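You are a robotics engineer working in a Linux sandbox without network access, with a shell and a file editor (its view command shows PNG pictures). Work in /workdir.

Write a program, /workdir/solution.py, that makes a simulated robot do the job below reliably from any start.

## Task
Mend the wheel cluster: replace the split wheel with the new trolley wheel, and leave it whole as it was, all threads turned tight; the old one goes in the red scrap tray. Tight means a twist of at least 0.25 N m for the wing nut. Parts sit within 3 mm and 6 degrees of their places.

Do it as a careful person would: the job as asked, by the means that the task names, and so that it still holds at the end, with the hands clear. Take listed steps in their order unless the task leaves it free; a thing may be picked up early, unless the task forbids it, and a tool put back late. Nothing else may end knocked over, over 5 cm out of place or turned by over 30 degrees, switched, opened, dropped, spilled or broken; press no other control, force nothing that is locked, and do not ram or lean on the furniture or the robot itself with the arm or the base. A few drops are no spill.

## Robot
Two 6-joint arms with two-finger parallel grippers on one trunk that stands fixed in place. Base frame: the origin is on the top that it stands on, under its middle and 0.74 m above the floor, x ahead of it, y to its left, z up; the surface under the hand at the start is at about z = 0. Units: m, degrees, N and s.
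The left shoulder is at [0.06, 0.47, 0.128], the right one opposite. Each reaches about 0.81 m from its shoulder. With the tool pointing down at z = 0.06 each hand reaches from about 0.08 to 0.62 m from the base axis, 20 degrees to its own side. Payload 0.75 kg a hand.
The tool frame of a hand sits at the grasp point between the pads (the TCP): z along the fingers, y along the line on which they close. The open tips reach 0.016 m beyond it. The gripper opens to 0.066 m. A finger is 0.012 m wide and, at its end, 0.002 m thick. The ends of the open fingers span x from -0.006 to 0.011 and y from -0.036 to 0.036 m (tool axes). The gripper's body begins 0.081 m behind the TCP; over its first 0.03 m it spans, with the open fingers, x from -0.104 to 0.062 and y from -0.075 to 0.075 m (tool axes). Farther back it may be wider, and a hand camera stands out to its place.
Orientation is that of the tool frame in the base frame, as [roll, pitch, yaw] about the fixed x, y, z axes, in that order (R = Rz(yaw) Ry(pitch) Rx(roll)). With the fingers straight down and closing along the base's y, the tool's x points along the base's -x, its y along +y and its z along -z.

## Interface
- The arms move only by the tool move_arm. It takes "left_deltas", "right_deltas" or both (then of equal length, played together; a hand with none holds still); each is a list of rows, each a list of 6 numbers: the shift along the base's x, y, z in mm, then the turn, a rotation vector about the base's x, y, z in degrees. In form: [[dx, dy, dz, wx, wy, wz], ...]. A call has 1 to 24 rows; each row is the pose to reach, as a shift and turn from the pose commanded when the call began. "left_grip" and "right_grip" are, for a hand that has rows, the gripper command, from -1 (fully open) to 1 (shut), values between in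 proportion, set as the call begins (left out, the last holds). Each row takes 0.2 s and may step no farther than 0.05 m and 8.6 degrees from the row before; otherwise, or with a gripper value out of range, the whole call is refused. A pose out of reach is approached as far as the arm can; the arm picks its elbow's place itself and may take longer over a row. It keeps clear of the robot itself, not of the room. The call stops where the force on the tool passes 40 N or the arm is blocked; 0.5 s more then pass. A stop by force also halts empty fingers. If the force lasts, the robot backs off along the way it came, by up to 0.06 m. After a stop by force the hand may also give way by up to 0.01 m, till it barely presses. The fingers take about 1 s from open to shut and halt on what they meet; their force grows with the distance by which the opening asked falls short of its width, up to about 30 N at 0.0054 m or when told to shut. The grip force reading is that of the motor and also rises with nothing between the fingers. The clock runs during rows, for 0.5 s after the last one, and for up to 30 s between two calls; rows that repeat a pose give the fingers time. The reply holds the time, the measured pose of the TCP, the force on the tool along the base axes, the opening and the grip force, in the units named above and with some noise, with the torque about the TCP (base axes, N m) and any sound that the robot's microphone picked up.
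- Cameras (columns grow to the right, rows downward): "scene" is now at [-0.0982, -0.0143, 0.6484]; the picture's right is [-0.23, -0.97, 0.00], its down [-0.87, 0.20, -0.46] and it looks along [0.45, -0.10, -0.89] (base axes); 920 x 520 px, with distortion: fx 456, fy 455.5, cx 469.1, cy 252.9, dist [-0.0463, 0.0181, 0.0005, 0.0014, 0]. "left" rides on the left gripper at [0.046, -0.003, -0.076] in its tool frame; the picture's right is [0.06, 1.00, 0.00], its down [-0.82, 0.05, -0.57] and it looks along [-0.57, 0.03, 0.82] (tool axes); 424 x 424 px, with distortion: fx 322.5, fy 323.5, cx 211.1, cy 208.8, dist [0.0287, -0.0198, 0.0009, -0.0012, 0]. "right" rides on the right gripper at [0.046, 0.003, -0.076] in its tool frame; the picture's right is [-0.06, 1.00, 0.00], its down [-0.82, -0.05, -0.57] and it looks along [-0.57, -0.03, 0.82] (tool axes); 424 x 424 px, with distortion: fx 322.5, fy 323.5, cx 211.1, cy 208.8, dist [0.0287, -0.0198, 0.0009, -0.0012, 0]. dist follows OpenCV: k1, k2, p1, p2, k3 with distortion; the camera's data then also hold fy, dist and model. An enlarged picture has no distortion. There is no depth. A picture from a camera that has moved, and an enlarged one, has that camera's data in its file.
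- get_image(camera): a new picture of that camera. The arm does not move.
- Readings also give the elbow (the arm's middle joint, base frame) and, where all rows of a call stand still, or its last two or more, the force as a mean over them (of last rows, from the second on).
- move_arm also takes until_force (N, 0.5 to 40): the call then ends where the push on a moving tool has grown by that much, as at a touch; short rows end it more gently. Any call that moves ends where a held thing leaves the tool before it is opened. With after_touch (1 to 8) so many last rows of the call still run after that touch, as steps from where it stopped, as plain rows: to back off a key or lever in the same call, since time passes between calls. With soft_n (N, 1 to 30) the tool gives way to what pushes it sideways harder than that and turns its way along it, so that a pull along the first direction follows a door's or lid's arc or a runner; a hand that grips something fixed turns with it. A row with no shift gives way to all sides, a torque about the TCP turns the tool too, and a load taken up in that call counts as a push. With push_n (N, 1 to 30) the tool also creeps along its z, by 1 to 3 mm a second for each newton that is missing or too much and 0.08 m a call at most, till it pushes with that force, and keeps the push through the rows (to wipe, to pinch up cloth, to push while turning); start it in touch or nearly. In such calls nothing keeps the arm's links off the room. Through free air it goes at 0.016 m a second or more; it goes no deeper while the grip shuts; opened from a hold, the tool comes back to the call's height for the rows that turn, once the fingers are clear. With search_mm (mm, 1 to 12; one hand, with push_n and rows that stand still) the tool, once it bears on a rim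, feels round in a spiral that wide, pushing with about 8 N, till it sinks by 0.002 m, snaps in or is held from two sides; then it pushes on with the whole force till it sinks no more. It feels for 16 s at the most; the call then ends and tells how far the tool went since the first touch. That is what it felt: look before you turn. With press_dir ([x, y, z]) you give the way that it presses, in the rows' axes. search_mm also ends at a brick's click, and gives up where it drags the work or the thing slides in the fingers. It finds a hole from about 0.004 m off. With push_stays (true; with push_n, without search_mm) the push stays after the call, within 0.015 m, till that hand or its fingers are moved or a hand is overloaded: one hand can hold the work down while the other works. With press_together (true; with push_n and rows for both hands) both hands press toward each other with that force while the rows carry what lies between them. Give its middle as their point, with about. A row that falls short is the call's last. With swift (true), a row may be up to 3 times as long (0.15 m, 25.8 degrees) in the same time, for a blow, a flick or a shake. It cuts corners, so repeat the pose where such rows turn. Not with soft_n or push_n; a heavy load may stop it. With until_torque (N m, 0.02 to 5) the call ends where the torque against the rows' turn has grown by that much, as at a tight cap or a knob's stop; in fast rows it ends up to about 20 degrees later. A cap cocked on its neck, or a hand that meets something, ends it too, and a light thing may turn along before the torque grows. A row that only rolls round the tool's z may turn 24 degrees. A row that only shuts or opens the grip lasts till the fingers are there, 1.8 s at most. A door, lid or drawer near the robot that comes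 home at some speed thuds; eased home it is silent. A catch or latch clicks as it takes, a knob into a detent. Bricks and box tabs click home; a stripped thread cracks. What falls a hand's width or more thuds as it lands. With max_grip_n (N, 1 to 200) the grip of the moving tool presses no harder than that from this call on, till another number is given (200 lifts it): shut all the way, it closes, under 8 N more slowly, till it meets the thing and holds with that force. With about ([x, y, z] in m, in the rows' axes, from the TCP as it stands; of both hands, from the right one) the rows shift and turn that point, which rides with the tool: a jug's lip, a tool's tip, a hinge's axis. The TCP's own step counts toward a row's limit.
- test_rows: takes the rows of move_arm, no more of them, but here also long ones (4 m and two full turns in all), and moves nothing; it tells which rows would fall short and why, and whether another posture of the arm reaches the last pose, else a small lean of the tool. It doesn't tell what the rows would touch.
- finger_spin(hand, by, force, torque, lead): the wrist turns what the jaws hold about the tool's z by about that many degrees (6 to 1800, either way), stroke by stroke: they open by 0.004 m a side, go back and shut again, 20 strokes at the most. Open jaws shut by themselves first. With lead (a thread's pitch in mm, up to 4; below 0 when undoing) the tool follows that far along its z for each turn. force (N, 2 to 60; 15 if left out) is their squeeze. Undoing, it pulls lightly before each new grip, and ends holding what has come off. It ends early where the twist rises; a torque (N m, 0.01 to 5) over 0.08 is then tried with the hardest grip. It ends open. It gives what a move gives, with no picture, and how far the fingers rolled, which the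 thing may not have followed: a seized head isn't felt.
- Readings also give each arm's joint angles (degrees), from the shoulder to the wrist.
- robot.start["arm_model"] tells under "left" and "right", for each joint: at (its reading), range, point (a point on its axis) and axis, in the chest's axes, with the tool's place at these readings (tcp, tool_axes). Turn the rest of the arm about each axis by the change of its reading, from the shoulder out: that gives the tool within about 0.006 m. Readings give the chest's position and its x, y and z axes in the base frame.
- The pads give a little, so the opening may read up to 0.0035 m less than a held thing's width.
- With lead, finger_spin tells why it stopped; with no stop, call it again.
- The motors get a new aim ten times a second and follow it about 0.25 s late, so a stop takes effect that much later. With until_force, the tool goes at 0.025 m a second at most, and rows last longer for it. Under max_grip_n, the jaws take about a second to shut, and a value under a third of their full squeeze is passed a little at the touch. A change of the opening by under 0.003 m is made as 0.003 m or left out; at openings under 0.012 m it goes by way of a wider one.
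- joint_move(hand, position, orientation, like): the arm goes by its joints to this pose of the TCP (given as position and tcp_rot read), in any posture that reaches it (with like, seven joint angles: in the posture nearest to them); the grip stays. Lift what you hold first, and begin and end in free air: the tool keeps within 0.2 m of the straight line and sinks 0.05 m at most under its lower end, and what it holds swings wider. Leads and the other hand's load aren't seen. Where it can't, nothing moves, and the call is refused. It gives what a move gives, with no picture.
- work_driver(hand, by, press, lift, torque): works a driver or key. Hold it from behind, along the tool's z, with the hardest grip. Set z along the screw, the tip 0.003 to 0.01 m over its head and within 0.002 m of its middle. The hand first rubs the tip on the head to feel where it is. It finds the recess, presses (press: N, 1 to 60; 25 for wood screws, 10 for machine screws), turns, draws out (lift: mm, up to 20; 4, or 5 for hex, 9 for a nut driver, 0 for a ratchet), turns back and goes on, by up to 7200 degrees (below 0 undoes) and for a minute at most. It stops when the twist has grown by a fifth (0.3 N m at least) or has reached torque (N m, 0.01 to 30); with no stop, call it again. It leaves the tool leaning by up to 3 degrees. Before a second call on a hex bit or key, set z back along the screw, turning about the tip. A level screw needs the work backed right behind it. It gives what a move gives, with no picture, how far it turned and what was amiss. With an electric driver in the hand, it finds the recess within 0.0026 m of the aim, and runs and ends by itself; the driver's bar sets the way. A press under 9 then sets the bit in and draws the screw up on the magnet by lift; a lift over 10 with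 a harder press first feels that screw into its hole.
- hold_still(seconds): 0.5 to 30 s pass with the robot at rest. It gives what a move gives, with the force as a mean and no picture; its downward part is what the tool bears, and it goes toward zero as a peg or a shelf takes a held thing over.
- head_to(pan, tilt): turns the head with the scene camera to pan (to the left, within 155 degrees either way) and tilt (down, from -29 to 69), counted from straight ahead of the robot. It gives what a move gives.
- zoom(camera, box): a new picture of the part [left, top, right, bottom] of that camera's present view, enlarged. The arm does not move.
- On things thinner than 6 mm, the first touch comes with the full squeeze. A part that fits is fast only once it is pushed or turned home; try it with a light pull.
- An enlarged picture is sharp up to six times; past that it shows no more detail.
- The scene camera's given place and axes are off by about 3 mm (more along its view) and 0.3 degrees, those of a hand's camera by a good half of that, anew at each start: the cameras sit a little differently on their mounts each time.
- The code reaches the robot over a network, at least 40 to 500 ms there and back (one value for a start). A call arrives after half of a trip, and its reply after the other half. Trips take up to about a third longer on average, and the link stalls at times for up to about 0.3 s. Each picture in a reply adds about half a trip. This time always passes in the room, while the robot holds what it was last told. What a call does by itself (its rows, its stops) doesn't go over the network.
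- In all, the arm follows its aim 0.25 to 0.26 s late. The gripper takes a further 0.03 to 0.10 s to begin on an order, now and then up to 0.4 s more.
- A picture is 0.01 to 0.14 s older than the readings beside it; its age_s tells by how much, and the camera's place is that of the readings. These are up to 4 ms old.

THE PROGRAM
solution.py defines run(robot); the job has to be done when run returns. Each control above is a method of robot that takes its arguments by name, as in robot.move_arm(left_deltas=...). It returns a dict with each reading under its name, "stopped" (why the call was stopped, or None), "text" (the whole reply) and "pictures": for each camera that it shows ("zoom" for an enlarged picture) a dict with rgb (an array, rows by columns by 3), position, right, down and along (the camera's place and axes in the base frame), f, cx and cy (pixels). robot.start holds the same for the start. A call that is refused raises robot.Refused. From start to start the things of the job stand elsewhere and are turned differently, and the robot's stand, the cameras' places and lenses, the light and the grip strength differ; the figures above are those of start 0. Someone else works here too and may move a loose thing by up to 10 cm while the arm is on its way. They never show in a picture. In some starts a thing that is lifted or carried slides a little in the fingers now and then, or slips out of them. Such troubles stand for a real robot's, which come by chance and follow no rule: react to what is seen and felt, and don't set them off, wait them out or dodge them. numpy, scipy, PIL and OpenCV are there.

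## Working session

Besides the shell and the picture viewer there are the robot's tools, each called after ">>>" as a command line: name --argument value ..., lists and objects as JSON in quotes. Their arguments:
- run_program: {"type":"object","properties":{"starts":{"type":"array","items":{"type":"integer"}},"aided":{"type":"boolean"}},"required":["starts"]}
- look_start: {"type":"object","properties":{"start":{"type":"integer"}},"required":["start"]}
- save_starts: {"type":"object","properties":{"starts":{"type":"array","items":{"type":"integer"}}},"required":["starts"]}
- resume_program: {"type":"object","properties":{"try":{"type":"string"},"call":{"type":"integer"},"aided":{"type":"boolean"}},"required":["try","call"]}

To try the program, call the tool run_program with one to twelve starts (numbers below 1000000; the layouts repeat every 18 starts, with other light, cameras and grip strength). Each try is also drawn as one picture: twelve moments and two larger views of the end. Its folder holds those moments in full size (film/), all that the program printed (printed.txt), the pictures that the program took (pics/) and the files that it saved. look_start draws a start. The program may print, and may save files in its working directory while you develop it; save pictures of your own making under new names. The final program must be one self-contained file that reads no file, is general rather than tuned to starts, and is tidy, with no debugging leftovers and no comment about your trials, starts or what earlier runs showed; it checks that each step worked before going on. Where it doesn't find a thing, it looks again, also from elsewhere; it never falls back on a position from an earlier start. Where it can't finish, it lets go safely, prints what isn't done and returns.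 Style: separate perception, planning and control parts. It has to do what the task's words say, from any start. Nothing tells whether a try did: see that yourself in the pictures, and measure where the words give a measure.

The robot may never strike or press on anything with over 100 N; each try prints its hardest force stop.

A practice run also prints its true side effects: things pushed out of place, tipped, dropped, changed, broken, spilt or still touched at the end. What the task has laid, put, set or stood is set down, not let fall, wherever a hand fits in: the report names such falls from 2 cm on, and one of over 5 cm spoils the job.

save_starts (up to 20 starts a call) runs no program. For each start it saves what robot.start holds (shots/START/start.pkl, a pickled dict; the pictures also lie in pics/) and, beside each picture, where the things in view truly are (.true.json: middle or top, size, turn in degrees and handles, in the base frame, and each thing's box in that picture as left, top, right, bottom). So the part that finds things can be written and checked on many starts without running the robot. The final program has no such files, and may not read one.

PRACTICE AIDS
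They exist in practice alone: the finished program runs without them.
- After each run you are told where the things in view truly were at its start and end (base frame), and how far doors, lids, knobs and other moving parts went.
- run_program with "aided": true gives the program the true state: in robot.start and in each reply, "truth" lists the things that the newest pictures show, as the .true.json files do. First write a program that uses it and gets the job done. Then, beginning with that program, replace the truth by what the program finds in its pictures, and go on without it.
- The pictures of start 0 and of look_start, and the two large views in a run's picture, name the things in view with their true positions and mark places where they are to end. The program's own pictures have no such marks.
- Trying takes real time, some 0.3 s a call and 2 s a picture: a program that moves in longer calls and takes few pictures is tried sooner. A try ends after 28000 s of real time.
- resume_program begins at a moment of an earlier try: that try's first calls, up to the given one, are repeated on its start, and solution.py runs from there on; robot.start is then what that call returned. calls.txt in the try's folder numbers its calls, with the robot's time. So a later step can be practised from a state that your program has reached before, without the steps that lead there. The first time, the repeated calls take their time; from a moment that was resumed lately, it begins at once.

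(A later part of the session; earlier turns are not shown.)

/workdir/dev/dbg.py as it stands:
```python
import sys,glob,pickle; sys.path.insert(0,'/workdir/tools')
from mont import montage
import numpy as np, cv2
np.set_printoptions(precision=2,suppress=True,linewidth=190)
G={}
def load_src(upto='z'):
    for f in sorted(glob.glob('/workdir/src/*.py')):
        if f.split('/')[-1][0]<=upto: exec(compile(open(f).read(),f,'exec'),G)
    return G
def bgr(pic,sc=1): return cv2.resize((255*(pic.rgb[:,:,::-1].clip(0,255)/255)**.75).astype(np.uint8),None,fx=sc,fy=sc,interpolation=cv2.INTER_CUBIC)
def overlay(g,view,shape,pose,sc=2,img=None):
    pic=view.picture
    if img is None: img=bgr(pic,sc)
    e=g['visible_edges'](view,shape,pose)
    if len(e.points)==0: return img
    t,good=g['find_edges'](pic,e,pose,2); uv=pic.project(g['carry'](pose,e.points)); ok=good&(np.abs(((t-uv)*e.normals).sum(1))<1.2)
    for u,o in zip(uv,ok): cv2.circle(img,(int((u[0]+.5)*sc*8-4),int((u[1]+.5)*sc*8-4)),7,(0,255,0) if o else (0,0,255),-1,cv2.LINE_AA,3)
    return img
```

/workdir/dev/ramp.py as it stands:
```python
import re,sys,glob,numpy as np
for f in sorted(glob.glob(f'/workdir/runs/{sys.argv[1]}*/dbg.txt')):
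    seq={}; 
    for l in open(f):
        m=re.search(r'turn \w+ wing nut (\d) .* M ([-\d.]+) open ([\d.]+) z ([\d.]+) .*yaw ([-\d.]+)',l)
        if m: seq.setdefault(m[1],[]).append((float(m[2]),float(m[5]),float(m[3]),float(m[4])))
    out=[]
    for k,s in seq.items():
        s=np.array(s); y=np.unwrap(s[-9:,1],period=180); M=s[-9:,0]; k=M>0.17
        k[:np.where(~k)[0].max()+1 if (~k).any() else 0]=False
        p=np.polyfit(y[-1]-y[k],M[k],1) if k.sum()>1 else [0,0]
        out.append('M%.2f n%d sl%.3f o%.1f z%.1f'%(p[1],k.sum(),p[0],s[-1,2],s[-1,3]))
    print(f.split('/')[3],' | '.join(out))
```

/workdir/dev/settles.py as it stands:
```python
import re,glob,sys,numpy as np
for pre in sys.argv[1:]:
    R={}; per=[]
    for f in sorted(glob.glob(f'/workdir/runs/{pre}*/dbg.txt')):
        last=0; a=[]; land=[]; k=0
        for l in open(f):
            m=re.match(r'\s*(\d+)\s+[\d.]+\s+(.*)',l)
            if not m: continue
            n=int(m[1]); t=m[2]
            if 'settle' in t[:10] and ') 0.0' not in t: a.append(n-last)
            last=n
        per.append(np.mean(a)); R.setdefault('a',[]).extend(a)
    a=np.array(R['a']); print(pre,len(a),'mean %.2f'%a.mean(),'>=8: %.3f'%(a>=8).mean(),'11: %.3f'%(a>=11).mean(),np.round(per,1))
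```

```bash
cd /workdir && cat src/f_control.py
```

```text
# ========================================================================= control

class Link:
    """The robot's controls, with the latest readings kept at hand."""

    def __init__(self, robot):
        self.robot, self.readings = robot, robot.start

    def call(self, control, **arguments):
        try:
            reply = getattr(self.robot, control)(**arguments)
        except self.robot.Refused as refusal:
            raise Trouble(f"{control} was refused: {refusal}") from refusal
        if "left_position" in reply:
            self.readings = reply
        return reply

    def picture(self, camera, box=None):
        if box is None:
            return Picture(self.call("get_image", camera=camera)["pictures"][camera])
        return Picture(self.call("zoom", camera=camera, box=[int(v) for v in box])["pictures"]["zoom"])


class Arm:
    """Moves one hand to true poses, leading each joint by its sag and its friction."""

    STIFFNESS = np.array([2.2, 1.45, 2.9, 0.4, 1.9, 0.2])      # N m per degree
    FRICTION = np.array([0.11, 1.06, 0.42, 0.05, 0.15, 0.11])  # degrees of lead
    SAG = np.array([2.7, 0.58])                                # degrees per metre of lever

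    def __init__(self, link, hand):
        self.link, self.hand, self.side = link, hand, 1 if hand == "left" else -1
        start = link.robot.start
        self.chain = Chain(start, hand)
        self.calibration = Calibration(self.chain, inv(self.read_pose) @ Picture(start["pictures"][hand]).pose)
        self.aim = self.read_pose           # the commanded pose
        self.adrift = True                  # the commanded pose is only roughly known
        self.bias, self.friction = np.zeros(6), self.FRICTION
        self.failures = []                  # poses that it did not get to
        self._joints = None, None

    # ---- state

    def reading(self, name):
        return np.array(self.link.readings[f"{self.hand}_{name}"])

    @property
    def read_pose(self):
        rotation = Rotation.from_euler("xyz", self.reading("tcp_rot"), degrees=True)
        return frame(rotation.as_matrix(), self.reading("position"))

    @property
    def joints(self):
        if self._joints[0] is not self.link.readings:
            rough = self.chain.counted(self.reading("joint angles"))
            self._joints = self.link.readings, self.chain.solve(self.read_pose, rough)
        return self._joints[1]

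    @property
    def tool(self):
        return self.calibration.tool(self.joints)

    @property
    def opening(self):
        return float(self.reading("opening"))

    @property
    def twist(self):
        return float(self.reading("moment")[2])

    def look(self):
        """A picture from the hand's camera, placed by the calibration."""
        picture = self.link.picture(self.hand)
        picture.pose = self.tool @ self.calibration.mount
        return picture

    def fingers(self):
        return moved(finger_shape(self.opening), self.tool)

    def joints_for(self, goal):
        joints = self.joints.copy()
        swing = wrap(bearing(self.tool[:3, 3] - self.chain.shoulder) - bearing(goal[:3, 3] - self.chain.shoulder))
        joints[[0, 5]] += swing, swing + wrap(heading(goal) - heading(self.tool))
        joints = self.chain.solve(goal, joints, self.calibration.tool)
        joints[5] = wrap(joints[5])
        return joints

    def path(self, poses):
        """The joints for one pose after another, or None if one is out of reach."""
        path = [self.joints]
        for pose in poses:
            path.append(self.chain.solve(pose, path[-1], self.calibration.tool))
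            beyond = (path[-1] < self.chain.limits[:, 0] + 1) | (path[-1] > self.chain.limits[:, 1] - 1)
            if beyond.any() or apart(pose, self.calibration.tool(path[-1]))[0] > MM:
                return None
        return path[1:]

    # ---- commands

    def holding_aim(self, joints):
        """The joint command under which the arm rests at these joints."""
        sag = np.zeros(6)
        sag[1:3] = self.SAG * self.chain.levers(joints)
        return joints - sag + self.bias

    def anchor(self):
        """Give an absolute command, so that the commanded pose is known. In free air only."""
        aim = self.chain.pose(self.holding_aim(self.joints))
        angles = Rotation.from_matrix(aim[:3, :3]).as_euler("xyz", degrees=True)
        self.link.call("joint_move", hand=self.hand, position=aim[:3, 3].tolist(),
                       orientation=angles.tolist(), like=self.reading("joint angles").tolist())
        self.aim, self.adrift = aim, False

    def send(self, rows, opening=None, **options):
        """One call of move_arm. Returns why the arm was stopped, or None."""
        if opening is not None:
            options[f"{self.hand}_grip"] = float(np.clip(1 - 2 * opening / FULL_OPENING, -1, 1))
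        options[f"{self.hand}_deltas"] = np.array(rows, float).tolist()
        stopped = self.link.call("move_arm", **options)["stopped"]
        if stopped:
            self.aim, self.adrift = self.chain.pose(self.holding_aim(self.joints)), True
        return stopped

    def play(self, aims, opening=None):
        """Send commanded poses as rows, in as many rows and calls as it takes."""
        fine = []
        for before, aim in zip([self.aim] + aims, aims):
            distance, angle = apart(aim, before)
            count = int(max(distance / 0.045, angle / 8.3)) + 1
            fine += [between(before, aim, (i + 1) / count) for i in range(count)]
        while fine:
            rows = [gap(aim, self.aim) * np.repeat([1 / MM, 180 / np.pi], 3) for aim in fine[:24]]
            rows = list(itertools.takewhile(lambda row: norm(row[3:]) < 170, rows))
            stopped = self.send(rows, opening)
            if stopped:
                raise Stopped(stopped)
            self.aim, fine = fine[len(rows) - 1], fine[len(rows):]

    def follow(self, poses, opening=None, press=0.0, free=True):
        """Pass through true poses and end pressing down with so many newtons.

        free: the hand meets nothing, so that its lag tells of the joints' sag and friction.
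        """
        path, before, lead, aims = self.path(poses), self.joints, np.zeros(6), []
        if path is None:
            raise Trouble(f"the {self.hand} arm does not reach")
        for joints in path:
            lead = np.clip(lead + (joints - before) / 0.05, -1, 1)
            aims.append(self.holding_aim(joints) + lead * self.friction)
            before = joints
        push = self.chain.jacobian(before)[2] * -press / self.STIFFNESS
        aims += [aims[-1] + push] * 2 + [self.holding_aim(before) + push]
        self.play([self.chain.pose(aim) for aim in aims], opening)
        if free:
            error = np.clip(self.joints - before, -0.6, 0.6) * (np.abs(lead) == 1)
            self.bias = self.bias - 0.22 * error
            self.friction = np.clip(self.friction - 0.07 * lead * error, 0.5 * self.FRICTION, 1.6 * self.FRICTION)

    def move(self, goal, pace=0.02, **options):
        self.follow(straight(self.tool, goal, pace), **options)

    def settle(self, goal, within=0.5 * MM):
        """Move, and correct until the tool is that near; with each try, a little more is let pass."""
        bias, least = self.bias, np.inf
        for tries in range(20):
            error = gap(goal, self.tool)
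            miss = max(norm(error[:2]), abs(error[2]) - 0.3 * MM)
            if miss < (1 + tries / 10) * within and apart(goal, self.tool)[1] < 1:
                return
            least = min(least, miss)
            if tries > 6 and least > 2 * MM:
                break
            self.move(goal, 0.006)
        self.bias = bias
        raise Trouble(f"the {self.hand} hand does not settle at its goal")

    def slide(self, goal, forces=(0,), slack=4 * MM):
        """Take what is held up or down to goal, a little at a time. Returns whether it got there.

        Where it lags by more than slack, the forces are tried one after another.
        """
        sense = np.sign(goal[2, 3] - self.tool[2, 3])
        while True:
            way = sense * (goal[2, 3] - self.tool[2, 3])
            left = way - 7 * MM if way > 9 * MM else 0
            step = raised(goal, -sense * left)
            for force in forces:
                with suppress(Stopped):
                    self.move(step, (3 if left else 1.5) * MM, press=-sense * force, free=False)
                if sense * (step[2, 3] - self.tool[2, 3]) < (4 * MM if left else slack):
                    break
            else:
                return False
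            if not left:
                return True

    def grip(self, opening):
        self.play([self.aim], opening)
        return self.opening

    def back_off(self):
        """Lift the hand clear after a stop, and make its commanded pose known again."""
        self.play([raised(self.aim, height) for height in (0.01, 0.02, 0.03)])
        self.anchor()

    def roll(self, angle, rise=0.0, wait=0, opening=None, **options):
        """Turn the last joint alone to an angle, after so many rows. Returns why it stopped."""
        turn = angle + self.bias[5] - self.chain.solve(self.aim, self.joints)[5]
        count = int(abs(turn) / 22.5) + 1
        shares = np.r_[np.zeros(wait), np.arange(1, count + 1) / count]
        rows = [[0, 0, rise * share / MM, *(-self.aim[:3, 2] * turn * share)] for share in shares]
        stopped = self.send(rows, opening, **options)
        if not stopped:
            self.aim = raised(self.aim, rise) @ level(yaw=-turn)
        return stopped


Held = namedtuple("Held", "thing hold grip width")      # hold: the thing's pose in the tool's frame


class Hands:
    """Both arms: one at a time is out over the table while the other rests at the side."""

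    def __init__(self, link, world):
        self.world, self.arms = world, [Arm(link, "left"), Arm(link, "right")]
        self.out, self.held = None, None

    def rest_pose(self, arm):
        """Out of the head's view; with a load, low over the table."""
        if self.held:
            return pointing_down((0.30, arm.side * 0.42, 0.07), heading(arm.tool))
        return pointing_down((0.27, arm.side * 0.46, 0.29), 180)

    def clear_view(self):
        for arm in self.arms:
            arm.anchor()
            arm.move(self.rest_pose(arm), 0.035)

    def rest(self):
        if self.out:
            self.travel(self.out, self.rest_pose(self.out))
        if not self.held:
            self.out = None

    def travel(self, arm, goal, opening=FULL_OPENING):
        """Go over everything to goal, or to the lowest pose above it that has room to spare."""
        if self.out is not arm:
            self.rest()
        self.out = arm
        if arm.adrift:
            arm.back_off()
        if self.held:
            thing, hold, grip, _ = self.held
            arm.follow(plan_route(arm, self.world.relief(thing), goal, grip.width, load_points(thing.kind, hold)))
            self.check_hold()
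        else:
            arm.follow(plan_route(arm, self.world.relief(), goal, opening, hand_points(0)[0]), opening)

    def shut(self, grip):
        """Close the fingers on a part."""
        width = self.out.grip(0)
        if abs(width - grip.width) > 3.5 * MM:
            self.out.grip(grip.opening)
            raise Trouble(f"the fingers shut to {width / MM:.0f} mm")

    def check_hold(self):
        """Note where the held thing is now; raises Lost if it has left the fingers."""
        thing, hold, _, width = self.held
        thing.pose = self.out.tool @ hold
        if self.out.opening < 0.6 * width:
            self.held = None
            raise Lost("it slipped out of the fingers")

    def let_go(self, grip):
        """Open the fingers and rise clear."""
        self.held = None
        self.out.grip(grip.opening)
        self.travel(self.out, self.out.tool, grip.opening)
```

>>> run_program --starts '[2020,2012,2013,2014,2015,2016,2017,2018,2019,2021,2022,2023]' --aided true

```text
start 2020: the program ran to its end; ended at 1478 s after 712 calls; force stops 0; side effects: none; picture: runs/028_start2020/film.png
truly, at the start (base frame, m): trolley wheel middle [0.27, 0.013, 0.047], turned -90.0 degrees; trolley wheel middle [0.27, 0.117, 0.047], turned -90.0 degrees; trolley wheel middle [0.105, 0.011, 0.014], turned 21.0 degrees; star plate middle [0.225, 0.065, 0.073], turned -90.0 degrees; wing nut middle [0.27, 0.013, 0.075], turned -90.0 degrees; wing nut middle [0.27, 0.117, 0.075], turned -90.0 degrees; wing nut middle [0.18, 0.065, 0.075], turned -90.0 degrees; split wheel middle [0.18, 0.065, 0.047], turned -90.0 degrees; red scrap tray top [0.3, -0.268, 0.004], turned -113.0 degrees; wheel cluster leaflet middle [0.465,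 0.1, 0.133], turned -76.0 degrees; scrap tray middle [0.3, -0.268, 0.015], turned -113.0 degrees
truly, at the end (base frame, m): trolley wheel middle [0.27, 0.013, 0.047], turned -90.0 degrees; trolley wheel middle [0.27, 0.117, 0.047], turned -90.0 degrees; trolley wheel middle [0.18, 0.065, 0.047], turned 37.0 degrees; star plate middle [0.225, 0.064, 0.072], turned -90.0 degrees; wing nut middle [0.27, 0.013, 0.075], turned 122.0 degrees; wing nut middle [0.27, 0.117, 0.075], turned -84.0 degrees; wing nut middle [0.18, 0.065, 0.075], turned -119.0 degrees; split wheel middle [0.301, -0.269, 0.018], turned -120.0 degrees; red scrap tray top [0.301, -0.267, 0.004], turned -113.0 degrees; scrap tray middle [0.301, -0.267, 0.015], turned -113.0 degrees
11 done;

start 2012: the program ran to its end; ended at 1441 s after 776 calls; force stops 0; side effects: none; picture: runs/028_start2012/film.png
truly, at the start (base frame, m): trolley wheel middle [0.27, 0.013, 0.047], turned -90.0 degrees; trolley wheel middle [0.27, 0.117, 0.047], turned -90.0 degrees; trolley wheel middle [0.236, -0.088, 0.014], turned 131.0 degrees; star plate middle [0.225, 0.065, 0.073], turned -90.0 degrees; wing nut middle [0.27, 0.013, 0.075], turned -90.0 degrees; wing nut middle [0.27, 0.117, 0.075], turned -90.0 degrees; wing nut middle [0.18, 0.065, 0.075], turned -90.0 degrees; split wheel middle [0.18, 0.065, 0.047], turned -90.0 degrees; red scrap tray top [0.084, -0.197, 0.004], turned 47.0 degrees; wheel cluster leaflet middle [0.518, 0.09, 0.133], turned -75.0 degrees; scrap tray middle [0.084, -0.197, 0.015], turned 47.0 degrees
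truly, at the end (base frame, m): trolley wheel middle [0.27, 0.013, 0.047], turned -90.0 degrees; trolley wheel middle [0.27, 0.117, 0.047], turned -90.0 degrees; trolley wheel middle [0.18, 0.064, 0.047], turned 131.0 degrees; star plate middle [0.225, 0.065, 0.072], turned -90.0 degrees; wing nut middle [0.27, 0.013, 0.075], turned 76.0 degrees; wing nut middle [0.27, 0.117, 0.075], turned -88.0 degrees; wing nut middle [0.18, 0.065, 0.075], turned -106.0 degrees; split wheel middle [0.082, -0.197, 0.018], turned -75.0 degrees; red scrap tray top [0.084, -0.196, 0.004], turned 47.0 degrees; scrap tray middle [0.084, -0.196, 0.015], turned 47.0 degrees
11 done;

start 2013: the program ran to its end; ended at 1626 s after 767 calls; force stops 0; side effects: none; picture: runs/028_start2013/film.png
truly, at the start (base frame, m): trolley wheel middle [0.13, -0.013, 0.047], turned 90.0 degrees; trolley wheel middle [0.13, -0.117, 0.047], turned 90.0 degrees; trolley wheel middle [0.336, 0.055, 0.014], turned -160.0 degrees; star plate middle [0.175, -0.065, 0.073], turned 90.0 degrees; wing nut middle [0.13, -0.013, 0.075], turned 90.0 degrees; wing nut middle [0.13, -0.117, 0.075], turned 90.0 degrees; wing nut middle [0.22, -0.065, 0.075], turned 90.0 degrees; split wheel middle [0.22, -0.065, 0.047], turned 90.0 degrees; red scrap tray top [0.184, 0.208, 0.004], turned 28.0 degrees; scrap tray middle [0.184, 0.208, 0.015], turned 28.0 degrees
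truly, at the end (base frame, m): trolley wheel middle [0.13, -0.013, 0.047], turned 90.0 degrees; trolley wheel middle [0.13, -0.117, 0.047], turned 90.0 degrees; trolley wheel middle [0.22, -0.065, 0.047], turned -160.0 degrees; star plate middle [0.175, -0.065, 0.072], turned 90.0 degrees; wing nut middle [0.13, -0.013, 0.075], turned -164.0 degrees; wing nut middle [0.13, -0.117, 0.075], turned -135.0 degrees; wing nut middle [0.22, -0.065, 0.075], turned -140.0 degrees; split wheel middle [0.183, 0.209, 0.018], turned 105.0 degrees; red scrap tray top [0.185, 0.206, 0.004], turned 28.0 degrees; scrap tray middle [0.185, 0.206, 0.015], turned 28.0 degrees
11 done;

start 2014: the program ran to its end; ended at 1569 s after 804 calls; force stops 0; side effects: none; picture: runs/028_start2014/film.png
truly, at the start (base frame, m): trolley wheel middle [0.27, 0.013, 0.047], turned -90.0 degrees; trolley wheel middle [0.27, 0.117, 0.047], turned -90.0 degrees; trolley wheel middle [0.112, 0.185, 0.014], turned 148.0 degrees; star plate middle [0.225, 0.065, 0.073], turned -90.0 degrees; wing nut middle [0.27, 0.013, 0.075], turned -90.0 degrees; wing nut middle [0.27, 0.117, 0.075], turned -90.0 degrees; wing nut middle [0.18, 0.065, 0.075], turned -90.0 degrees; split wheel middle [0.18, 0.065, 0.047], turned -90.0 degrees; red scrap tray top [0.129, -0.184, 0.004], turned -98.0 degrees; wheel cluster leaflet middle [0.505, 0.093, 0.133], turned -107.0 degrees; scrap tray middle [0.129, -0.184, 0.015], turned -98.0 degrees
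truly, at the end (base frame, m): trolley wheel middle [0.27, 0.013, 0.047], turned -90.0 degrees; trolley wheel middle [0.27, 0.117, 0.047], turned -90.0 degrees; trolley wheel middle [0.18, 0.065, 0.047], turned 163.0 degrees; star plate middle [0.225, 0.066, 0.072], turned -90.0 degrees; wing nut middle [0.27, 0.013, 0.075], turned 48.0 degrees; wing nut middle [0.27, 0.117, 0.075], turned -117.0 degrees; wing nut middle [0.18, 0.065, 0.075], turned -118.0 degrees; split wheel middle [0.13, -0.184, 0.018], turned -89.0 degrees; red scrap tray top [0.129, -0.184, 0.004], turned -98.0 degrees; scrap tray middle [0.129, -0.184, 0.015], turned -98.0 degrees
11 done;

start 2015: the program ran to its end; ended at 1463 s after 753 calls; force stops 0; side effects: none; picture: runs/028_start2015/film.png
truly, at the start (base frame, m): trolley wheel middle [0.32, -0.037, 0.047], turned -90.0 degrees; trolley wheel middle [0.32, 0.067, 0.047], turned -90.0 degrees; trolley wheel middle [0.138, -0.109, 0.014], turned 126.0 degrees; star plate middle [0.275, 0.015, 0.073], turned -90.0 degrees; wing nut middle [0.32, -0.037, 0.075], turned -90.0 degrees; wing nut middle [0.32, 0.067, 0.075], turned -90.0 degrees; wing nut middle [0.23, 0.015, 0.075], turned -90.0 degrees; split wheel middle [0.23, 0.015, 0.047], turned -90.0 degrees; red scrap tray top [0.299, -0.332, 0.004], turned -85.0 degrees; wheel cluster leaflet middle [0.574, 0.14, 0.133], turned -92.0 degrees; scrap tray middle [0.299, -0.332, 0.015], turned -85.0 degrees
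truly, at the end (base frame, m): trolley wheel middle [0.32, -0.037, 0.047], turned -90.0 degrees; trolley wheel middle [0.32, 0.067, 0.047], turned -90.0 degrees; trolley wheel middle [0.231, 0.015, 0.047], turned 126.0 degrees; star plate middle [0.275, 0.016, 0.072], turned -90.0 degrees; wing nut middle [0.32, -0.037, 0.075], turned 36.0 degrees; wing nut middle [0.32, 0.067, 0.075], turned 60.0 degrees; wing nut middle [0.23, 0.015, 0.075], turned -134.0 degrees; split wheel middle [0.297, -0.334, 0.018], turned -130.0 degrees; red scrap tray top [0.299, -0.332, 0.004], turned -85.0 degrees; scrap tray middle [0.299, -0.332, 0.015], turned -85.0 degrees; small parcel middle [0.305, 0.78, 0.027], turned -93.0 degrees; small parcel middle [0.155, 0.78, 0.016], turned 88.0 degrees
11 done;

start 2016: the program ran to its end; ended at 1456 s after 772 calls; force stops 0; side effects: none; picture: runs/028_start2016/film.png
truly, at the start (base frame, m): trolley wheel middle [0.27, 0.013, 0.047], turned -90.0 degrees; trolley wheel middle [0.27, 0.117, 0.047], turned -90.0 degrees; trolley wheel middle [0.184, -0.106, 0.014], turned 33.0 degrees; star plate middle [0.225, 0.065, 0.073], turned -90.0 degrees; wing nut middle [0.27, 0.013, 0.075], turned -90.0 degrees; wing nut middle [0.27, 0.117, 0.075], turned -90.0 degrees; wing nut middle [0.18, 0.065, 0.075], turned -90.0 degrees; split wheel middle [0.18, 0.065, 0.047], turned -90.0 degrees; red scrap tray top [0.181, -0.294, 0.004], turned -98.0 degrees; wheel cluster leaflet middle [0.459, -0.04, 0.133], turned -99.0 degrees; scrap tray middle [0.181, -0.294, 0.015], turned -98.0 degrees
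truly, at the end (base frame, m): trolley wheel middle [0.27, 0.013, 0.047], turned -90.0 degrees; trolley wheel middle [0.27, 0.117, 0.047], turned -90.0 degrees; trolley wheel middle [0.18, 0.064, 0.047], turned 48.0 degrees; star plate middle [0.225, 0.066, 0.072], turned -90.0 degrees; wing nut middle [0.27, 0.013, 0.075], turned -120.0 degrees; wing nut middle [0.27, 0.117, 0.075], turned -73.0 degrees; wing nut middle [0.18, 0.065, 0.075], turned -102.0 degrees; split wheel middle [0.182, -0.295, 0.018], turned -105.0 degrees; red scrap tray top [0.181, -0.294, 0.004], turned -98.0 degrees; scrap tray middle [0.181, -0.294, 0.015], turned -98.0 degrees
11 done; wing nut 3: it is not where it was

start 2017: the program ran to its end; ended at 1476 s after 720 calls; force stops 0; side effects: none; picture: runs/028_start2017/film.png
truly, at the start (base frame, m): trolley wheel middle [0.27, 0.013, 0.047], turned -90.0 degrees; trolley wheel middle [0.27, 0.117, 0.047], turned -90.0 degrees; trolley wheel middle [0.144, -0.064, 0.014], turned 43.0 degrees; star plate middle [0.225, 0.065, 0.073], turned -90.0 degrees; wing nut middle [0.27, 0.013, 0.075], turned -90.0 degrees; wing nut middle [0.27, 0.117, 0.075], turned -90.0 degrees; wing nut middle [0.18, 0.065, 0.075], turned -90.0 degrees; split wheel middle [0.18, 0.065, 0.047], turned -90.0 degrees; red scrap tray top [0.118, -0.275, 0.004], turned -56.0 degrees; wheel cluster leaflet middle [0.532, 0.138, 0.133], turned -84.0 degrees; scrap tray middle [0.118, -0.275, 0.015], turned -56.0 degrees
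truly, at the end (base frame, m): trolley wheel middle [0.27, 0.013, 0.047], turned -90.0 degrees; trolley wheel middle [0.27, 0.117, 0.047], turned -90.0 degrees; trolley wheel middle [0.18, 0.064, 0.047], turned 29.0 degrees; star plate middle [0.225, 0.065, 0.072], turned -90.0 degrees; wing nut middle [0.27, 0.013, 0.075], turned 78.0 degrees; wing nut middle [0.27, 0.117, 0.075], turned 17.0 degrees; wing nut middle [0.18, 0.065, 0.075], turned -106.0 degrees; split wheel middle [0.117, -0.276, 0.018], turned -90.0 degrees; red scrap tray top [0.118, -0.273, 0.004], turned -56.0 degrees; scrap tray middle [0.118, -0.273, 0.015], turned -56.0 degrees
11 done;

start 2018: the program ran to its end; ended at 1556 s after 765 calls; force stops 0; side effects: none; picture: runs/028_start2018/film.png
truly, at the start (base frame, m): trolley wheel middle [0.27, 0.013, 0.047], turned -90.0 degrees; trolley wheel middle [0.27, 0.117, 0.047], turned -90.0 degrees; trolley wheel middle [0.095, -0.04, 0.014], turned -9.0 degrees; star plate middle [0.225, 0.065, 0.073], turned -90.0 degrees; wing nut middle [0.27, 0.013, 0.075], turned -90.0 degrees; wing nut middle [0.27, 0.117, 0.075], turned -90.0 degrees; wing nut middle [0.18, 0.065, 0.075], turned -90.0 degrees; split wheel middle [0.18, 0.065, 0.047], turned -90.0 degrees; red scrap tray top [0.253, -0.275, 0.004], turned 47.0 degrees; scrap tray middle [0.253, -0.275, 0.015], turned 47.0 degrees; wheel cluster leaflet middle [0.471, 0.016, 0.133], turned -86.0 degrees
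truly, at the end (base frame, m): trolley wheel middle [0.27, 0.013, 0.047], turned -90.0 degrees; trolley wheel middle [0.27, 0.117, 0.047], turned -90.0 degrees; trolley wheel middle [0.18, 0.065, 0.047], turned 6.0 degrees; star plate middle [0.225, 0.064, 0.072], turned -90.0 degrees; wing nut middle [0.27, 0.013, 0.075], turned -72.0 degrees; wing nut middle [0.27, 0.117, 0.075], turned -89.0 degrees; wing nut middle [0.18, 0.065, 0.075], turned -100.0 degrees; split wheel middle [0.253, -0.277, 0.018], turned -120.0 degrees; red scrap tray top [0.253, -0.275, 0.004], turned 47.0 degrees; scrap tray middle [0.253, -0.275, 0.015], turned 47.0 degrees
11 done; star plate: it is not where it was

start 2019: the program ran to its end; ended at 1853 s after 989 calls; force stops 0; side effects: none; picture: runs/028_start2019/film.png
truly, at the start (base frame, m): trolley wheel middle [0.27, 0.013, 0.047], turned -90.0 degrees; trolley wheel middle [0.27, 0.117, 0.047], turned -90.0 degrees; trolley wheel middle [0.153, -0.103, 0.014], turned 59.0 degrees; star plate middle [0.225, 0.065, 0.073], turned -90.0 degrees; wing nut middle [0.27, 0.013, 0.075], turned -90.0 degrees; wing nut middle [0.27, 0.117, 0.075], turned -90.0 degrees; wing nut middle [0.18, 0.065, 0.075], turned -90.0 degrees; split wheel middle [0.18, 0.065, 0.047], turned -90.0 degrees; red scrap tray top [0.314, -0.264, 0.004], turned -107.0 degrees; wheel cluster leaflet middle [0.461, 0.19, 0.133], turned -75.0 degrees; scrap tray middle [0.314, -0.264, 0.015], turned -107.0 degrees
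truly, at the end (base frame, m): trolley wheel middle [0.27, 0.013, 0.047], turned -90.0 degrees; trolley wheel middle [0.27, 0.117, 0.047], turned -90.0 degrees; trolley wheel middle [0.18, 0.064, 0.047], turned 44.0 degrees; star plate middle [0.225, 0.065, 0.072], turned -90.0 degrees; wing nut middle [0.27, 0.013, 0.075], turned -151.0 degrees; wing nut middle [0.27, 0.117, 0.075], turned -105.0 degrees; wing nut middle [0.18, 0.065, 0.075], turned 78.0 degrees; split wheel middle [0.314, -0.265, 0.018], turned -120.0 degrees; red scrap tray top [0.314, -0.264, 0.004], turned -107.0 degrees; scrap tray middle [0.314, -0.264, 0.015], turned -107.0 degrees; wheel cluster leaflet middle [0.461, 0.19, 0.133], turned -75.0 degrees
11 done; wing nut 1: the fingers shut to 32 mm | wing nut 1: it is not where it was | wing nut 1: the fingers shut to 31 mm | wing nut 1: the left hand does not settle at its goal | wing nut 1: stopped in row 14 (left hand): the held thing left the too | wing nut 1: it is not where it was | wing nut 1: stopped in row 5 (left hand): the held thing left the tool

start 2021: the program ran to its end; ended at 1717 s after 801 calls; force stops 0; side effects: none; picture: runs/028_start2021/film.png
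truly, at the start (base frame, m): trolley wheel middle [0.27, 0.013, 0.047], turned -90.0 degrees; trolley wheel middle [0.27, 0.117, 0.047], turned -90.0 degrees; trolley wheel middle [0.294, -0.148, 0.014], turned 174.0 degrees; star plate middle [0.225, 0.065, 0.073], turned -90.0 degrees; wing nut middle [0.27, 0.013, 0.075], turned -90.0 degrees; wing nut middle [0.27, 0.117, 0.075], turned -90.0 degrees; wing nut middle [0.18, 0.065, 0.075], turned -90.0 degrees; split wheel middle [0.18, 0.065, 0.047], turned -90.0 degrees; red scrap tray top [0.239, -0.31, 0.004], turned -115.0 degrees; wheel cluster leaflet middle [0.5, 0.01, 0.133], turned -94.0 degrees; scrap tray middle [0.239, -0.31, 0.015], turned -115.0 degrees
truly, at the end (base frame, m): trolley wheel middle [0.27, 0.013, 0.047], turned -90.0 degrees; trolley wheel middle [0.27, 0.117, 0.047], turned -90.0 degrees; trolley wheel middle [0.18, 0.065, 0.047], turned -156.0 degrees; star plate middle [0.226, 0.065, 0.072], turned -90.0 degrees; wing nut middle [0.27, 0.013, 0.075], turned -117.0 degrees; wing nut middle [0.27, 0.117, 0.075], turned 61.0 degrees; wing nut middle [0.18, 0.065, 0.075], turned -119.0 degrees; split wheel middle [0.242, -0.309, 0.018], turned -115.0 degrees; red scrap tray top [0.239, -0.31, 0.004], turned -115.0 degrees; scrap tray middle [0.239, -0.31, 0.015], turned -115.0 degrees
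11 done;

start 2022: the program ran to its end; ended at 1475 s after 755 calls; force stops 0; side effects: none; picture: runs/028_start2022/film.png
truly, at the start (base frame, m): trolley wheel middle [0.27, 0.013, 0.047], turned -90.0 degrees; trolley wheel middle [0.27, 0.117, 0.047], turned -90.0 degrees; trolley wheel middle [0.185, -0.141, 0.014], turned 123.0 degrees; star plate middle [0.225, 0.065, 0.073], turned -90.0 degrees; wing nut middle [0.27, 0.013, 0.075], turned -90.0 degrees; wing nut middle [0.27, 0.117, 0.075], turned -90.0 degrees; wing nut middle [0.18, 0.065, 0.075], turned -90.0 degrees; split wheel middle [0.18, 0.065, 0.047], turned -90.0 degrees; red scrap tray top [0.304, -0.303, 0.004], turned -90.0 degrees; scrap tray middle [0.304, -0.303, 0.015], turned -90.0 degrees; wheel cluster leaflet middle [0.561, 0.029, 0.133], turned -89.0 degrees
truly, at the end (base frame, m): trolley wheel middle [0.27, 0.013, 0.047], turned -90.0 degrees; trolley wheel middle [0.27, 0.117, 0.047], turned -90.0 degrees; trolley wheel middle [0.18, 0.064, 0.047], turned 123.0 degrees; star plate middle [0.225, 0.065, 0.072], turned -90.0 degrees; wing nut middle [0.27, 0.013, 0.075], turned -87.0 degrees; wing nut middle [0.27, 0.117, 0.075], turned -103.0 degrees; wing nut middle [0.18, 0.065, 0.075], turned -120.0 degrees; split wheel middle [0.307, -0.303, 0.018], turned -135.0 degrees; red scrap tray top [0.304, -0.303, 0.004], turned -90.0 degrees; scrap tray middle [0.304, -0.303, 0.015], turned -90.0 degrees
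11 done;

start 2023: the program ran to its end; ended at 1514 s after 742 calls; force stops 0; side effects: none; picture: runs/028_start2023/film.png
truly, at the start (base frame, m): trolley wheel middle [0.27, 0.013, 0.047], turned -90.0 degrees; trolley wheel middle [0.27, 0.117, 0.047], turned -90.0 degrees; trolley wheel middle [0.151, -0.101, 0.014], turned -89.0 degrees; star plate middle [0.225, 0.065, 0.073], turned -90.0 degrees; wing nut middle [0.27, 0.013, 0.075], turned -90.0 degrees; wing nut middle [0.27, 0.117, 0.075], turned -90.0 degrees; wing nut middle [0.18, 0.065, 0.075], turned -90.0 degrees; split wheel middle [0.18, 0.065, 0.047], turned -90.0 degrees; red scrap tray top [0.184, -0.282, 0.004], turned -99.0 degrees; scrap tray middle [0.184, -0.282, 0.015], turned -99.0 degrees; wheel cluster leaflet middle [0.499, -0.036, 0.133], turned -109.0 degrees
truly, at the end (base frame, m): trolley wheel middle [0.27, 0.013, 0.047], turned -90.0 degrees; trolley wheel middle [0.27, 0.117, 0.047], turned -90.0 degrees; trolley wheel middle [0.18, 0.065, 0.047], turned -75.0 degrees; star plate middle [0.225, 0.066, 0.072], turned -90.0 degrees; wing nut middle [0.27, 0.013, 0.075], turned 50.0 degrees; wing nut middle [0.27, 0.117, 0.075], turned -90.0 degrees; wing nut middle [0.18, 0.065, 0.075], turned -117.0 degrees; split wheel middle [0.183, -0.282, 0.018], turned -105.0 degrees; red scrap tray top [0.184, -0.282, 0.004], turned -99.0 degrees; scrap tray middle [0.184, -0.282, 0.015], turned -99.0 degrees; small parcel middle [0.255, 0.83, 0.027], turned -93.0 degrees
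11 done;
```

```bash
cd /workdir && cat dev/tail.py | head -110; grep -n '!!\|STOP' runs/028_start2019/dbg.txt runs/028_start2016/dbg.txt runs/028_start2018/dbg.txt | cut -c1-260; python3 dev/ramp.py 028 | cut -c1-200; python3 dev/settles.py 028
```

```text
# ---------------- development logging
import sys, os, pickle, time, traceback, glob
sys.path.insert(0,'/workdir/dev')
from dbg import overlay, bgr
np.set_printoptions(precision=1,suppress=True,linewidth=200)
RESUME=None; HOOK=None
class D: n=0; t=0; truth=[]; f=None; depth=0; job=None; log=[]; lastfit=None
def dbg(*a): print('%4d %6.1f'%(D.n,D.t),' '*D.depth,*a,file=D.f,flush=True)
class Rec:
    def __init__(s,r): s.r=r; s.Refused=r.Refused; s.start=r.start
    def __getattr__(s,n):
        def f(**k):
            try: o=getattr(s.r,n)(**k)
            except s.Refused as e: dbg('REFUSED',n,e); raise
            D.n+=1; D.t=o.get('time',D.t); D.truth=o.get('truth',D.truth)
            D.log.append((D.n,n,k,{a:b for a,b in o.items() if a!='pictures'}))
            extra=[l for l in o['text'].split('\n') if l and not l.startswith(('left','right','chest','head','time','taken','stops so'))] if n in('move_arm','joint_move') else []
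            if o.get('stopped') or extra: dbg('STOP' if o.get('stopped') else 'TEXT',n,o.get('stopped'),'' if extra==[o.get('stopped')] else extra)
            return o
        return f
def pz(p): return 'None' if p is None else '(%.1f %.1f %.1f h%.1f l%.1f)'%(*(p[:3,3]*1000),heading(p),min(lean(p),180-lean(p)))
def tru(th):
    if th.pose is None: return ''
    nm={id(NUT):'wing nut',id(PLATE):'star plate',id(WHEEL):'trolley wheel',id(SPLIT_WHEEL):'split wheel',id(TRAY):'scrap tray'}[id(th.kind)]
    c=carry(th.pose,{'wing nut':(0,0,.01),'star plate':(-.015,0,.0105),'scrap tray':(0,0,.015)}.get(nm,(0,0,.014)))
    cl=[t for t in D.truth if t['name']==nm]
    if not cl: return ''
    fix=getattr(D,'fix',np.eye(4)); t=min(cl,key=lambda t:norm(carry(fix,t['centre'])-c))
    return 'truth-est %s yaw %s tilt %s'%((carry(fix,t['centre'])-c)*1000,t['yaw'],t['tilt'])
def hook(cls,name,after=None,enter=True):
    fn=getattr(cls,name)
    def w(self,*a,**k):
        ds=' '.join(x.hand if isinstance(x,Arm) else x.name if isinstance(x,Thing) else pz(x) if isinstance(x,np.ndarray) and x.shape==(4,4) else pz(x.pose) if isinstance(x,Place) else '%.1f'%x if isinstance(x,(int,float)) else '' for x in a)
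        if enter: dbg(name,ds)
        D.depth+=enter
        try: r=fn(self,*a,**k)
        except Trouble as e:
            if not getattr(e,'told',0): dbg('!!',name,ds,type(e).__name__,e); e.told=1
            raise
        finally: D.depth-=enter
        if after: dbg('' if enter else name+' '+ds,'->',after(self,r,*a))
        return r
    setattr(cls,name,w)
_locate,_refine=locate,refine
def save_ov(tag,views,shape,fit):
    im=[overlay(globals(),v,shape,fit.pose,sc=1.5 if v.picture.width<500 else 1) for v in views]
    cv2.imwrite('ov/%04d_%s.jpg'%(D.n,tag),np.hstack(im),[1,88])
def locate(views,shape,*a,**k):
    D.inloc=1; f=_locate(views,shape,*a,**k); D.inloc=0; D.k=getattr(D,'k',0)+1
    dbg('locate %.2f %d'%(f.support,f.count),pz(f.pose)); save_ov('loc%d'%D.k,views,shape,f); return f
def refine(views,shape,pose,*a,**k):
    f=_refine(views,shape,pose,*a,**k)
    if not getattr(D,'inloc',0) and len(shape)>15: g=gap(f.pose,pose); dbg('cluster %.2f %d'%(f.support,f.count),g[:3]*1000,np.degrees(g[3:]).round(2).tolist()); save_ov('clu',views,shape,f)
    return f
def _fc(s,r):
    sp=[t for t in D.truth if t['name']=='star plate']
    if sp:
        C=level(*sp[0]['centre'][:2],0,sp[0]['yaw']+90)@level(.015); C[:2,3]=np.round(C[:2,3]/.005)*.005; D.fix=s.world.cluster@inv(C)
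    return pz(s.world.cluster),r
hook(Eyes,'find_cluster',_fc); hook(Eyes,'find',lambda s,r,t:pz(t.pose)+tru(t)); hook(Eyes,'examine')
hook(Eyes,'track',lambda s,r,a,t:pz(t.pose)+tru(t),False)
hook(Eyes,'track_held',lambda s,r,a:'hold '+pz(s.hands.held.hold)+' '+pz(s.hands.held.thing.pose)+tru(s.hands.held.thing),False)
hook(Hands,'travel',lambda s,r,a,*x:pz(a.tool),False); hook(Hands,'shut',lambda s,r,g:'%.1f'%(s.out.opening*1000),False)
hook(Arm,'settle',lambda s,r,g,*x:'%s'%(gap(g,s.tool)[:3]*1000),False); hook(Arm,'slide',lambda s,r,g,*x:'%s %s F %s'%(r,gap(g,s.tool)[:3]*1000,s.reading('contact_force')),False); hook(Arm,'back_off',lambda s,r:pz(s.tool),False)
for _n in 'pick put unscrew screw_down'.split(): hook(Job,_n)
hook(Job,'turn',lambda s,r,a,n,x:'%s j6 %.1f M %.2f open %.1f z %.1f F %s %s'%(r,a.joints[5],a.twist,a.opening*1000,a.tool[2,3]*1000,a.reading('contact_force'),tru(n)),False)
def state(job):
    return dict(things=[{k:v for k,v in vars(t).items() if k!='kind'} for t in job.world.things],cluster=job.world.cluster,clutter=job.world.clutter,axle=job.axle,hc=job.eyes.head_correction,fix=getattr(D,'fix',np.eye(4)),
        out=job.hands.out and job.hands.out.hand,split=getattr(job.world,'split_stud',0),
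        held=job.hands.held and (job.hands.held.thing.name,job.hands.held.hold,tuple(job.hands.held.grip),job.hands.held.width),
        arms=[dict(own={k:getattr(a,k) for k in('aim','adrift','bias','friction')},cal={k:v for k,v in vars(a.calibration).items() if k!='chain'}) for a in job.hands.arms])
def restore(job,s):
    for t,d in zip(job.world.things,s['things']): vars(t).update(d)
    job.world.set_cluster(s['cluster'],s['split']); job.world.clutter=s['clutter']; job.axle=s['axle']; job.eyes.head_correction=s['hc']; D.fix=s['fix']
    for a,d in zip(job.hands.arms,s['arms']):
        vars(a).update(d['own']); vars(a.calibration).update(d['cal'])
        if a.hand==s['out']: job.hands.out=a
    by={t.name:t for t in job.world.things}
    if s['held']: job.hands.held=Held(by[s['held'][0]],s['held'][1],Grip(*s['held'][2]),s['held'][3])
_run=run; _steps=Job.steps; _init=Job.__init__
def _steps2(job):
    D.job=job; st=_steps(job)
    def wrapped(i,what,action):
        def f():
            if i: pickle.dump(dict(state(job),step=i,start=D.start),open('state/%d.pkl'%D.n,'wb'))
            D.step=i; dbg('==',what); return action()
        return f
    st=[(w,t,wrapped(i,w,a)) for i,(w,t,a) in enumerate(st)]
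    if RESUME: restore(job,D.state); job.eyes.link.readings=D.now; st=st[D.state['step']:]; D.step=D.state['step']
    return HOOK(job,st) if HOOK else st
Job.steps=_steps2
def run(robot):
    os.makedirs('ov',exist_ok=True); os.makedirs('state',exist_ok=True); D.f=open('dbg.txt','w'); rb=Rec(robot); t0=time.time()
    if RESUME:
        D.state=pickle.load(open('/workdir/runs/%s/state/%d.pkl'%RESUME,'rb')); D.now=robot.start; rb.start=D.state['start']; D.n=RESUME[1]
    D.start=rb.start
    out=sys.stdout; import io; sys.stdout=buf=io.StringIO()
    try: _run(rb)
    except Exception: traceback.print_exc(file=D.f); raise
    finally:
        sys.stdout=out; lines=buf.getvalue().split('\n'); print(sum(l.startswith('Done') for l in lines),'done;',' | '.join(l.strip()[:70] for l in lines if l and not l.startswith('Done')))
        dbg('END real %.0f cpu %.0f'%(time.time()-t0,time.process_time())); pickle.dump(D.log,open('log.pkl','wb'))
runs/028_start2019/dbg.txt:385: 409  802.6   !! shut  Trouble the fingers shut to 32 mm
runs/028_start2019/dbg.txt:391: 411  804.9   !! track left wing nut 1 Lost it is not where it was
runs/028_start2019/dbg.txt:415: 446  872.1   !! shut  Trouble the fingers shut to 31 mm
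runs/028_start2019/dbg.txt:422: 471  909.9   !! settle (76.3 138.8 14.2 h3.2 l40.0) Trouble the left hand does not settle at its goal
runs/028_start2019/dbg.txt:434: 496  959.0  STOP move_arm stopped in row 14 (left hand): the held thing left the tool; the commanded pose is now the measured one 
runs/028_start2019/dbg.txt:435: 496  959.0  !! travel left (102.1 147.5 17.8 h-103.7 l38.6) Stopped stopped in row 14 (left hand): the held thing left the tool; the commanded pose is now the measured one
runs/028_start2019/dbg.txt:468: 539 1040.8   !! track left wing nut 1 Lost it is not where it was
runs/028_start2019/dbg.txt:490: 567 1110.0  STOP move_arm stopped in row 5 (left hand): the held thing left the tool; the commanded pose is now the measured one 
runs/028_start2019/dbg.txt:491: 567 1110.0  !! travel left (99.7 138.6 20.3 h-100.8 l40.6) Stopped stopped in row 5 (left hand): the held thing left the tool; the commanded pose is now the measured one
runs/028_start2016/dbg.txt:591: 617 1184.5   !! track left wing nut 3 Lost it is not where it was
runs/028_start2018/dbg.txt:326: 356  772.0   !! track left star plate Lost it is not where it was
028_start2012 M0.53 n6 sl0.018 o34.7 z84.0 | M0.54 n5 sl0.022 o34.7 z83.7 | M0.54 n5 sl0.024 o35.0 z83.9
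028_start2013 M0.52 n9 sl0.014 o34.9 z83.5 | M0.50 n5 sl0.022 o34.9 z83.5 | M0.53 n7 sl0.016 o34.9 z84.1
028_start2014 M0.51 n6 sl0.016 o34.9 z83.8 | M0.52 n6 sl0.018 o34.7 z83.5 | M0.53 n6 sl0.016 o35.0 z83.1
028_start2015 M0.52 n5 sl0.019 o34.8 z83.9 | M0.51 n4 sl0.021 o34.5 z83.4 | M0.53 n5 sl0.017 o34.8 z83.5
028_start2016 M0.52 n6 sl0.017 o34.6 z83.3 | M0.52 n6 sl0.017 o34.9 z84.2 | M0.55 n3 sl0.069 o34.8 z84.1
028_start2017 M0.50 n5 sl0.016 o34.7 z83.8 | M0.53 n5 sl0.019 o34.9 z84.1 | M0.53 n6 sl0.024 o35.0 z83.5
028_start2018 M0.52 n4 sl0.022 o34.9 z84.1 | M0.55 n6 sl0.021 o34.9 z84.0 | M0.53 n6 sl0.022 o34.7 z84.0
028_start2019 M0.55 n5 sl0.022 o34.8 z84.0 | M0.54 n7 sl0.016 o34.8 z83.8 | M0.73 n3 sl0.023 o34.6 z83.0
028_start2020 M0.53 n5 sl0.021 o34.6 z83.6 | M0.54 n5 sl0.022 o34.8 z83.9 | M0.59 n6 sl0.024 o34.8 z84.3
028_start2021 M0.49 n4 sl0.019 o34.8 z84.3 | M0.52 n6 sl0.019 o34.8 z83.8 | M0.54 n7 sl0.016 o34.8 z84.3
028_start2022 M0.56 n5 sl0.023 o35.0 z84.5 | M0.53 n5 sl0.020 o35.0 z84.5 | M0.54 n7 sl0.014 o34.7 z83.5
028_start2023 M0.53 n4 sl0.024 o35.1 z83.8 | M0.53 n6 sl0.019 o34.8 z83.9 | M0.55 n7 sl0.023 o35.1 z83.0
028 388 mean 2.88 >=8: 0.031 11: 0.010 [2.9 2.6 3.5 2.6 2.7 2.2 2.5 3.7 2.4 4.  2.8 2.2]
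```

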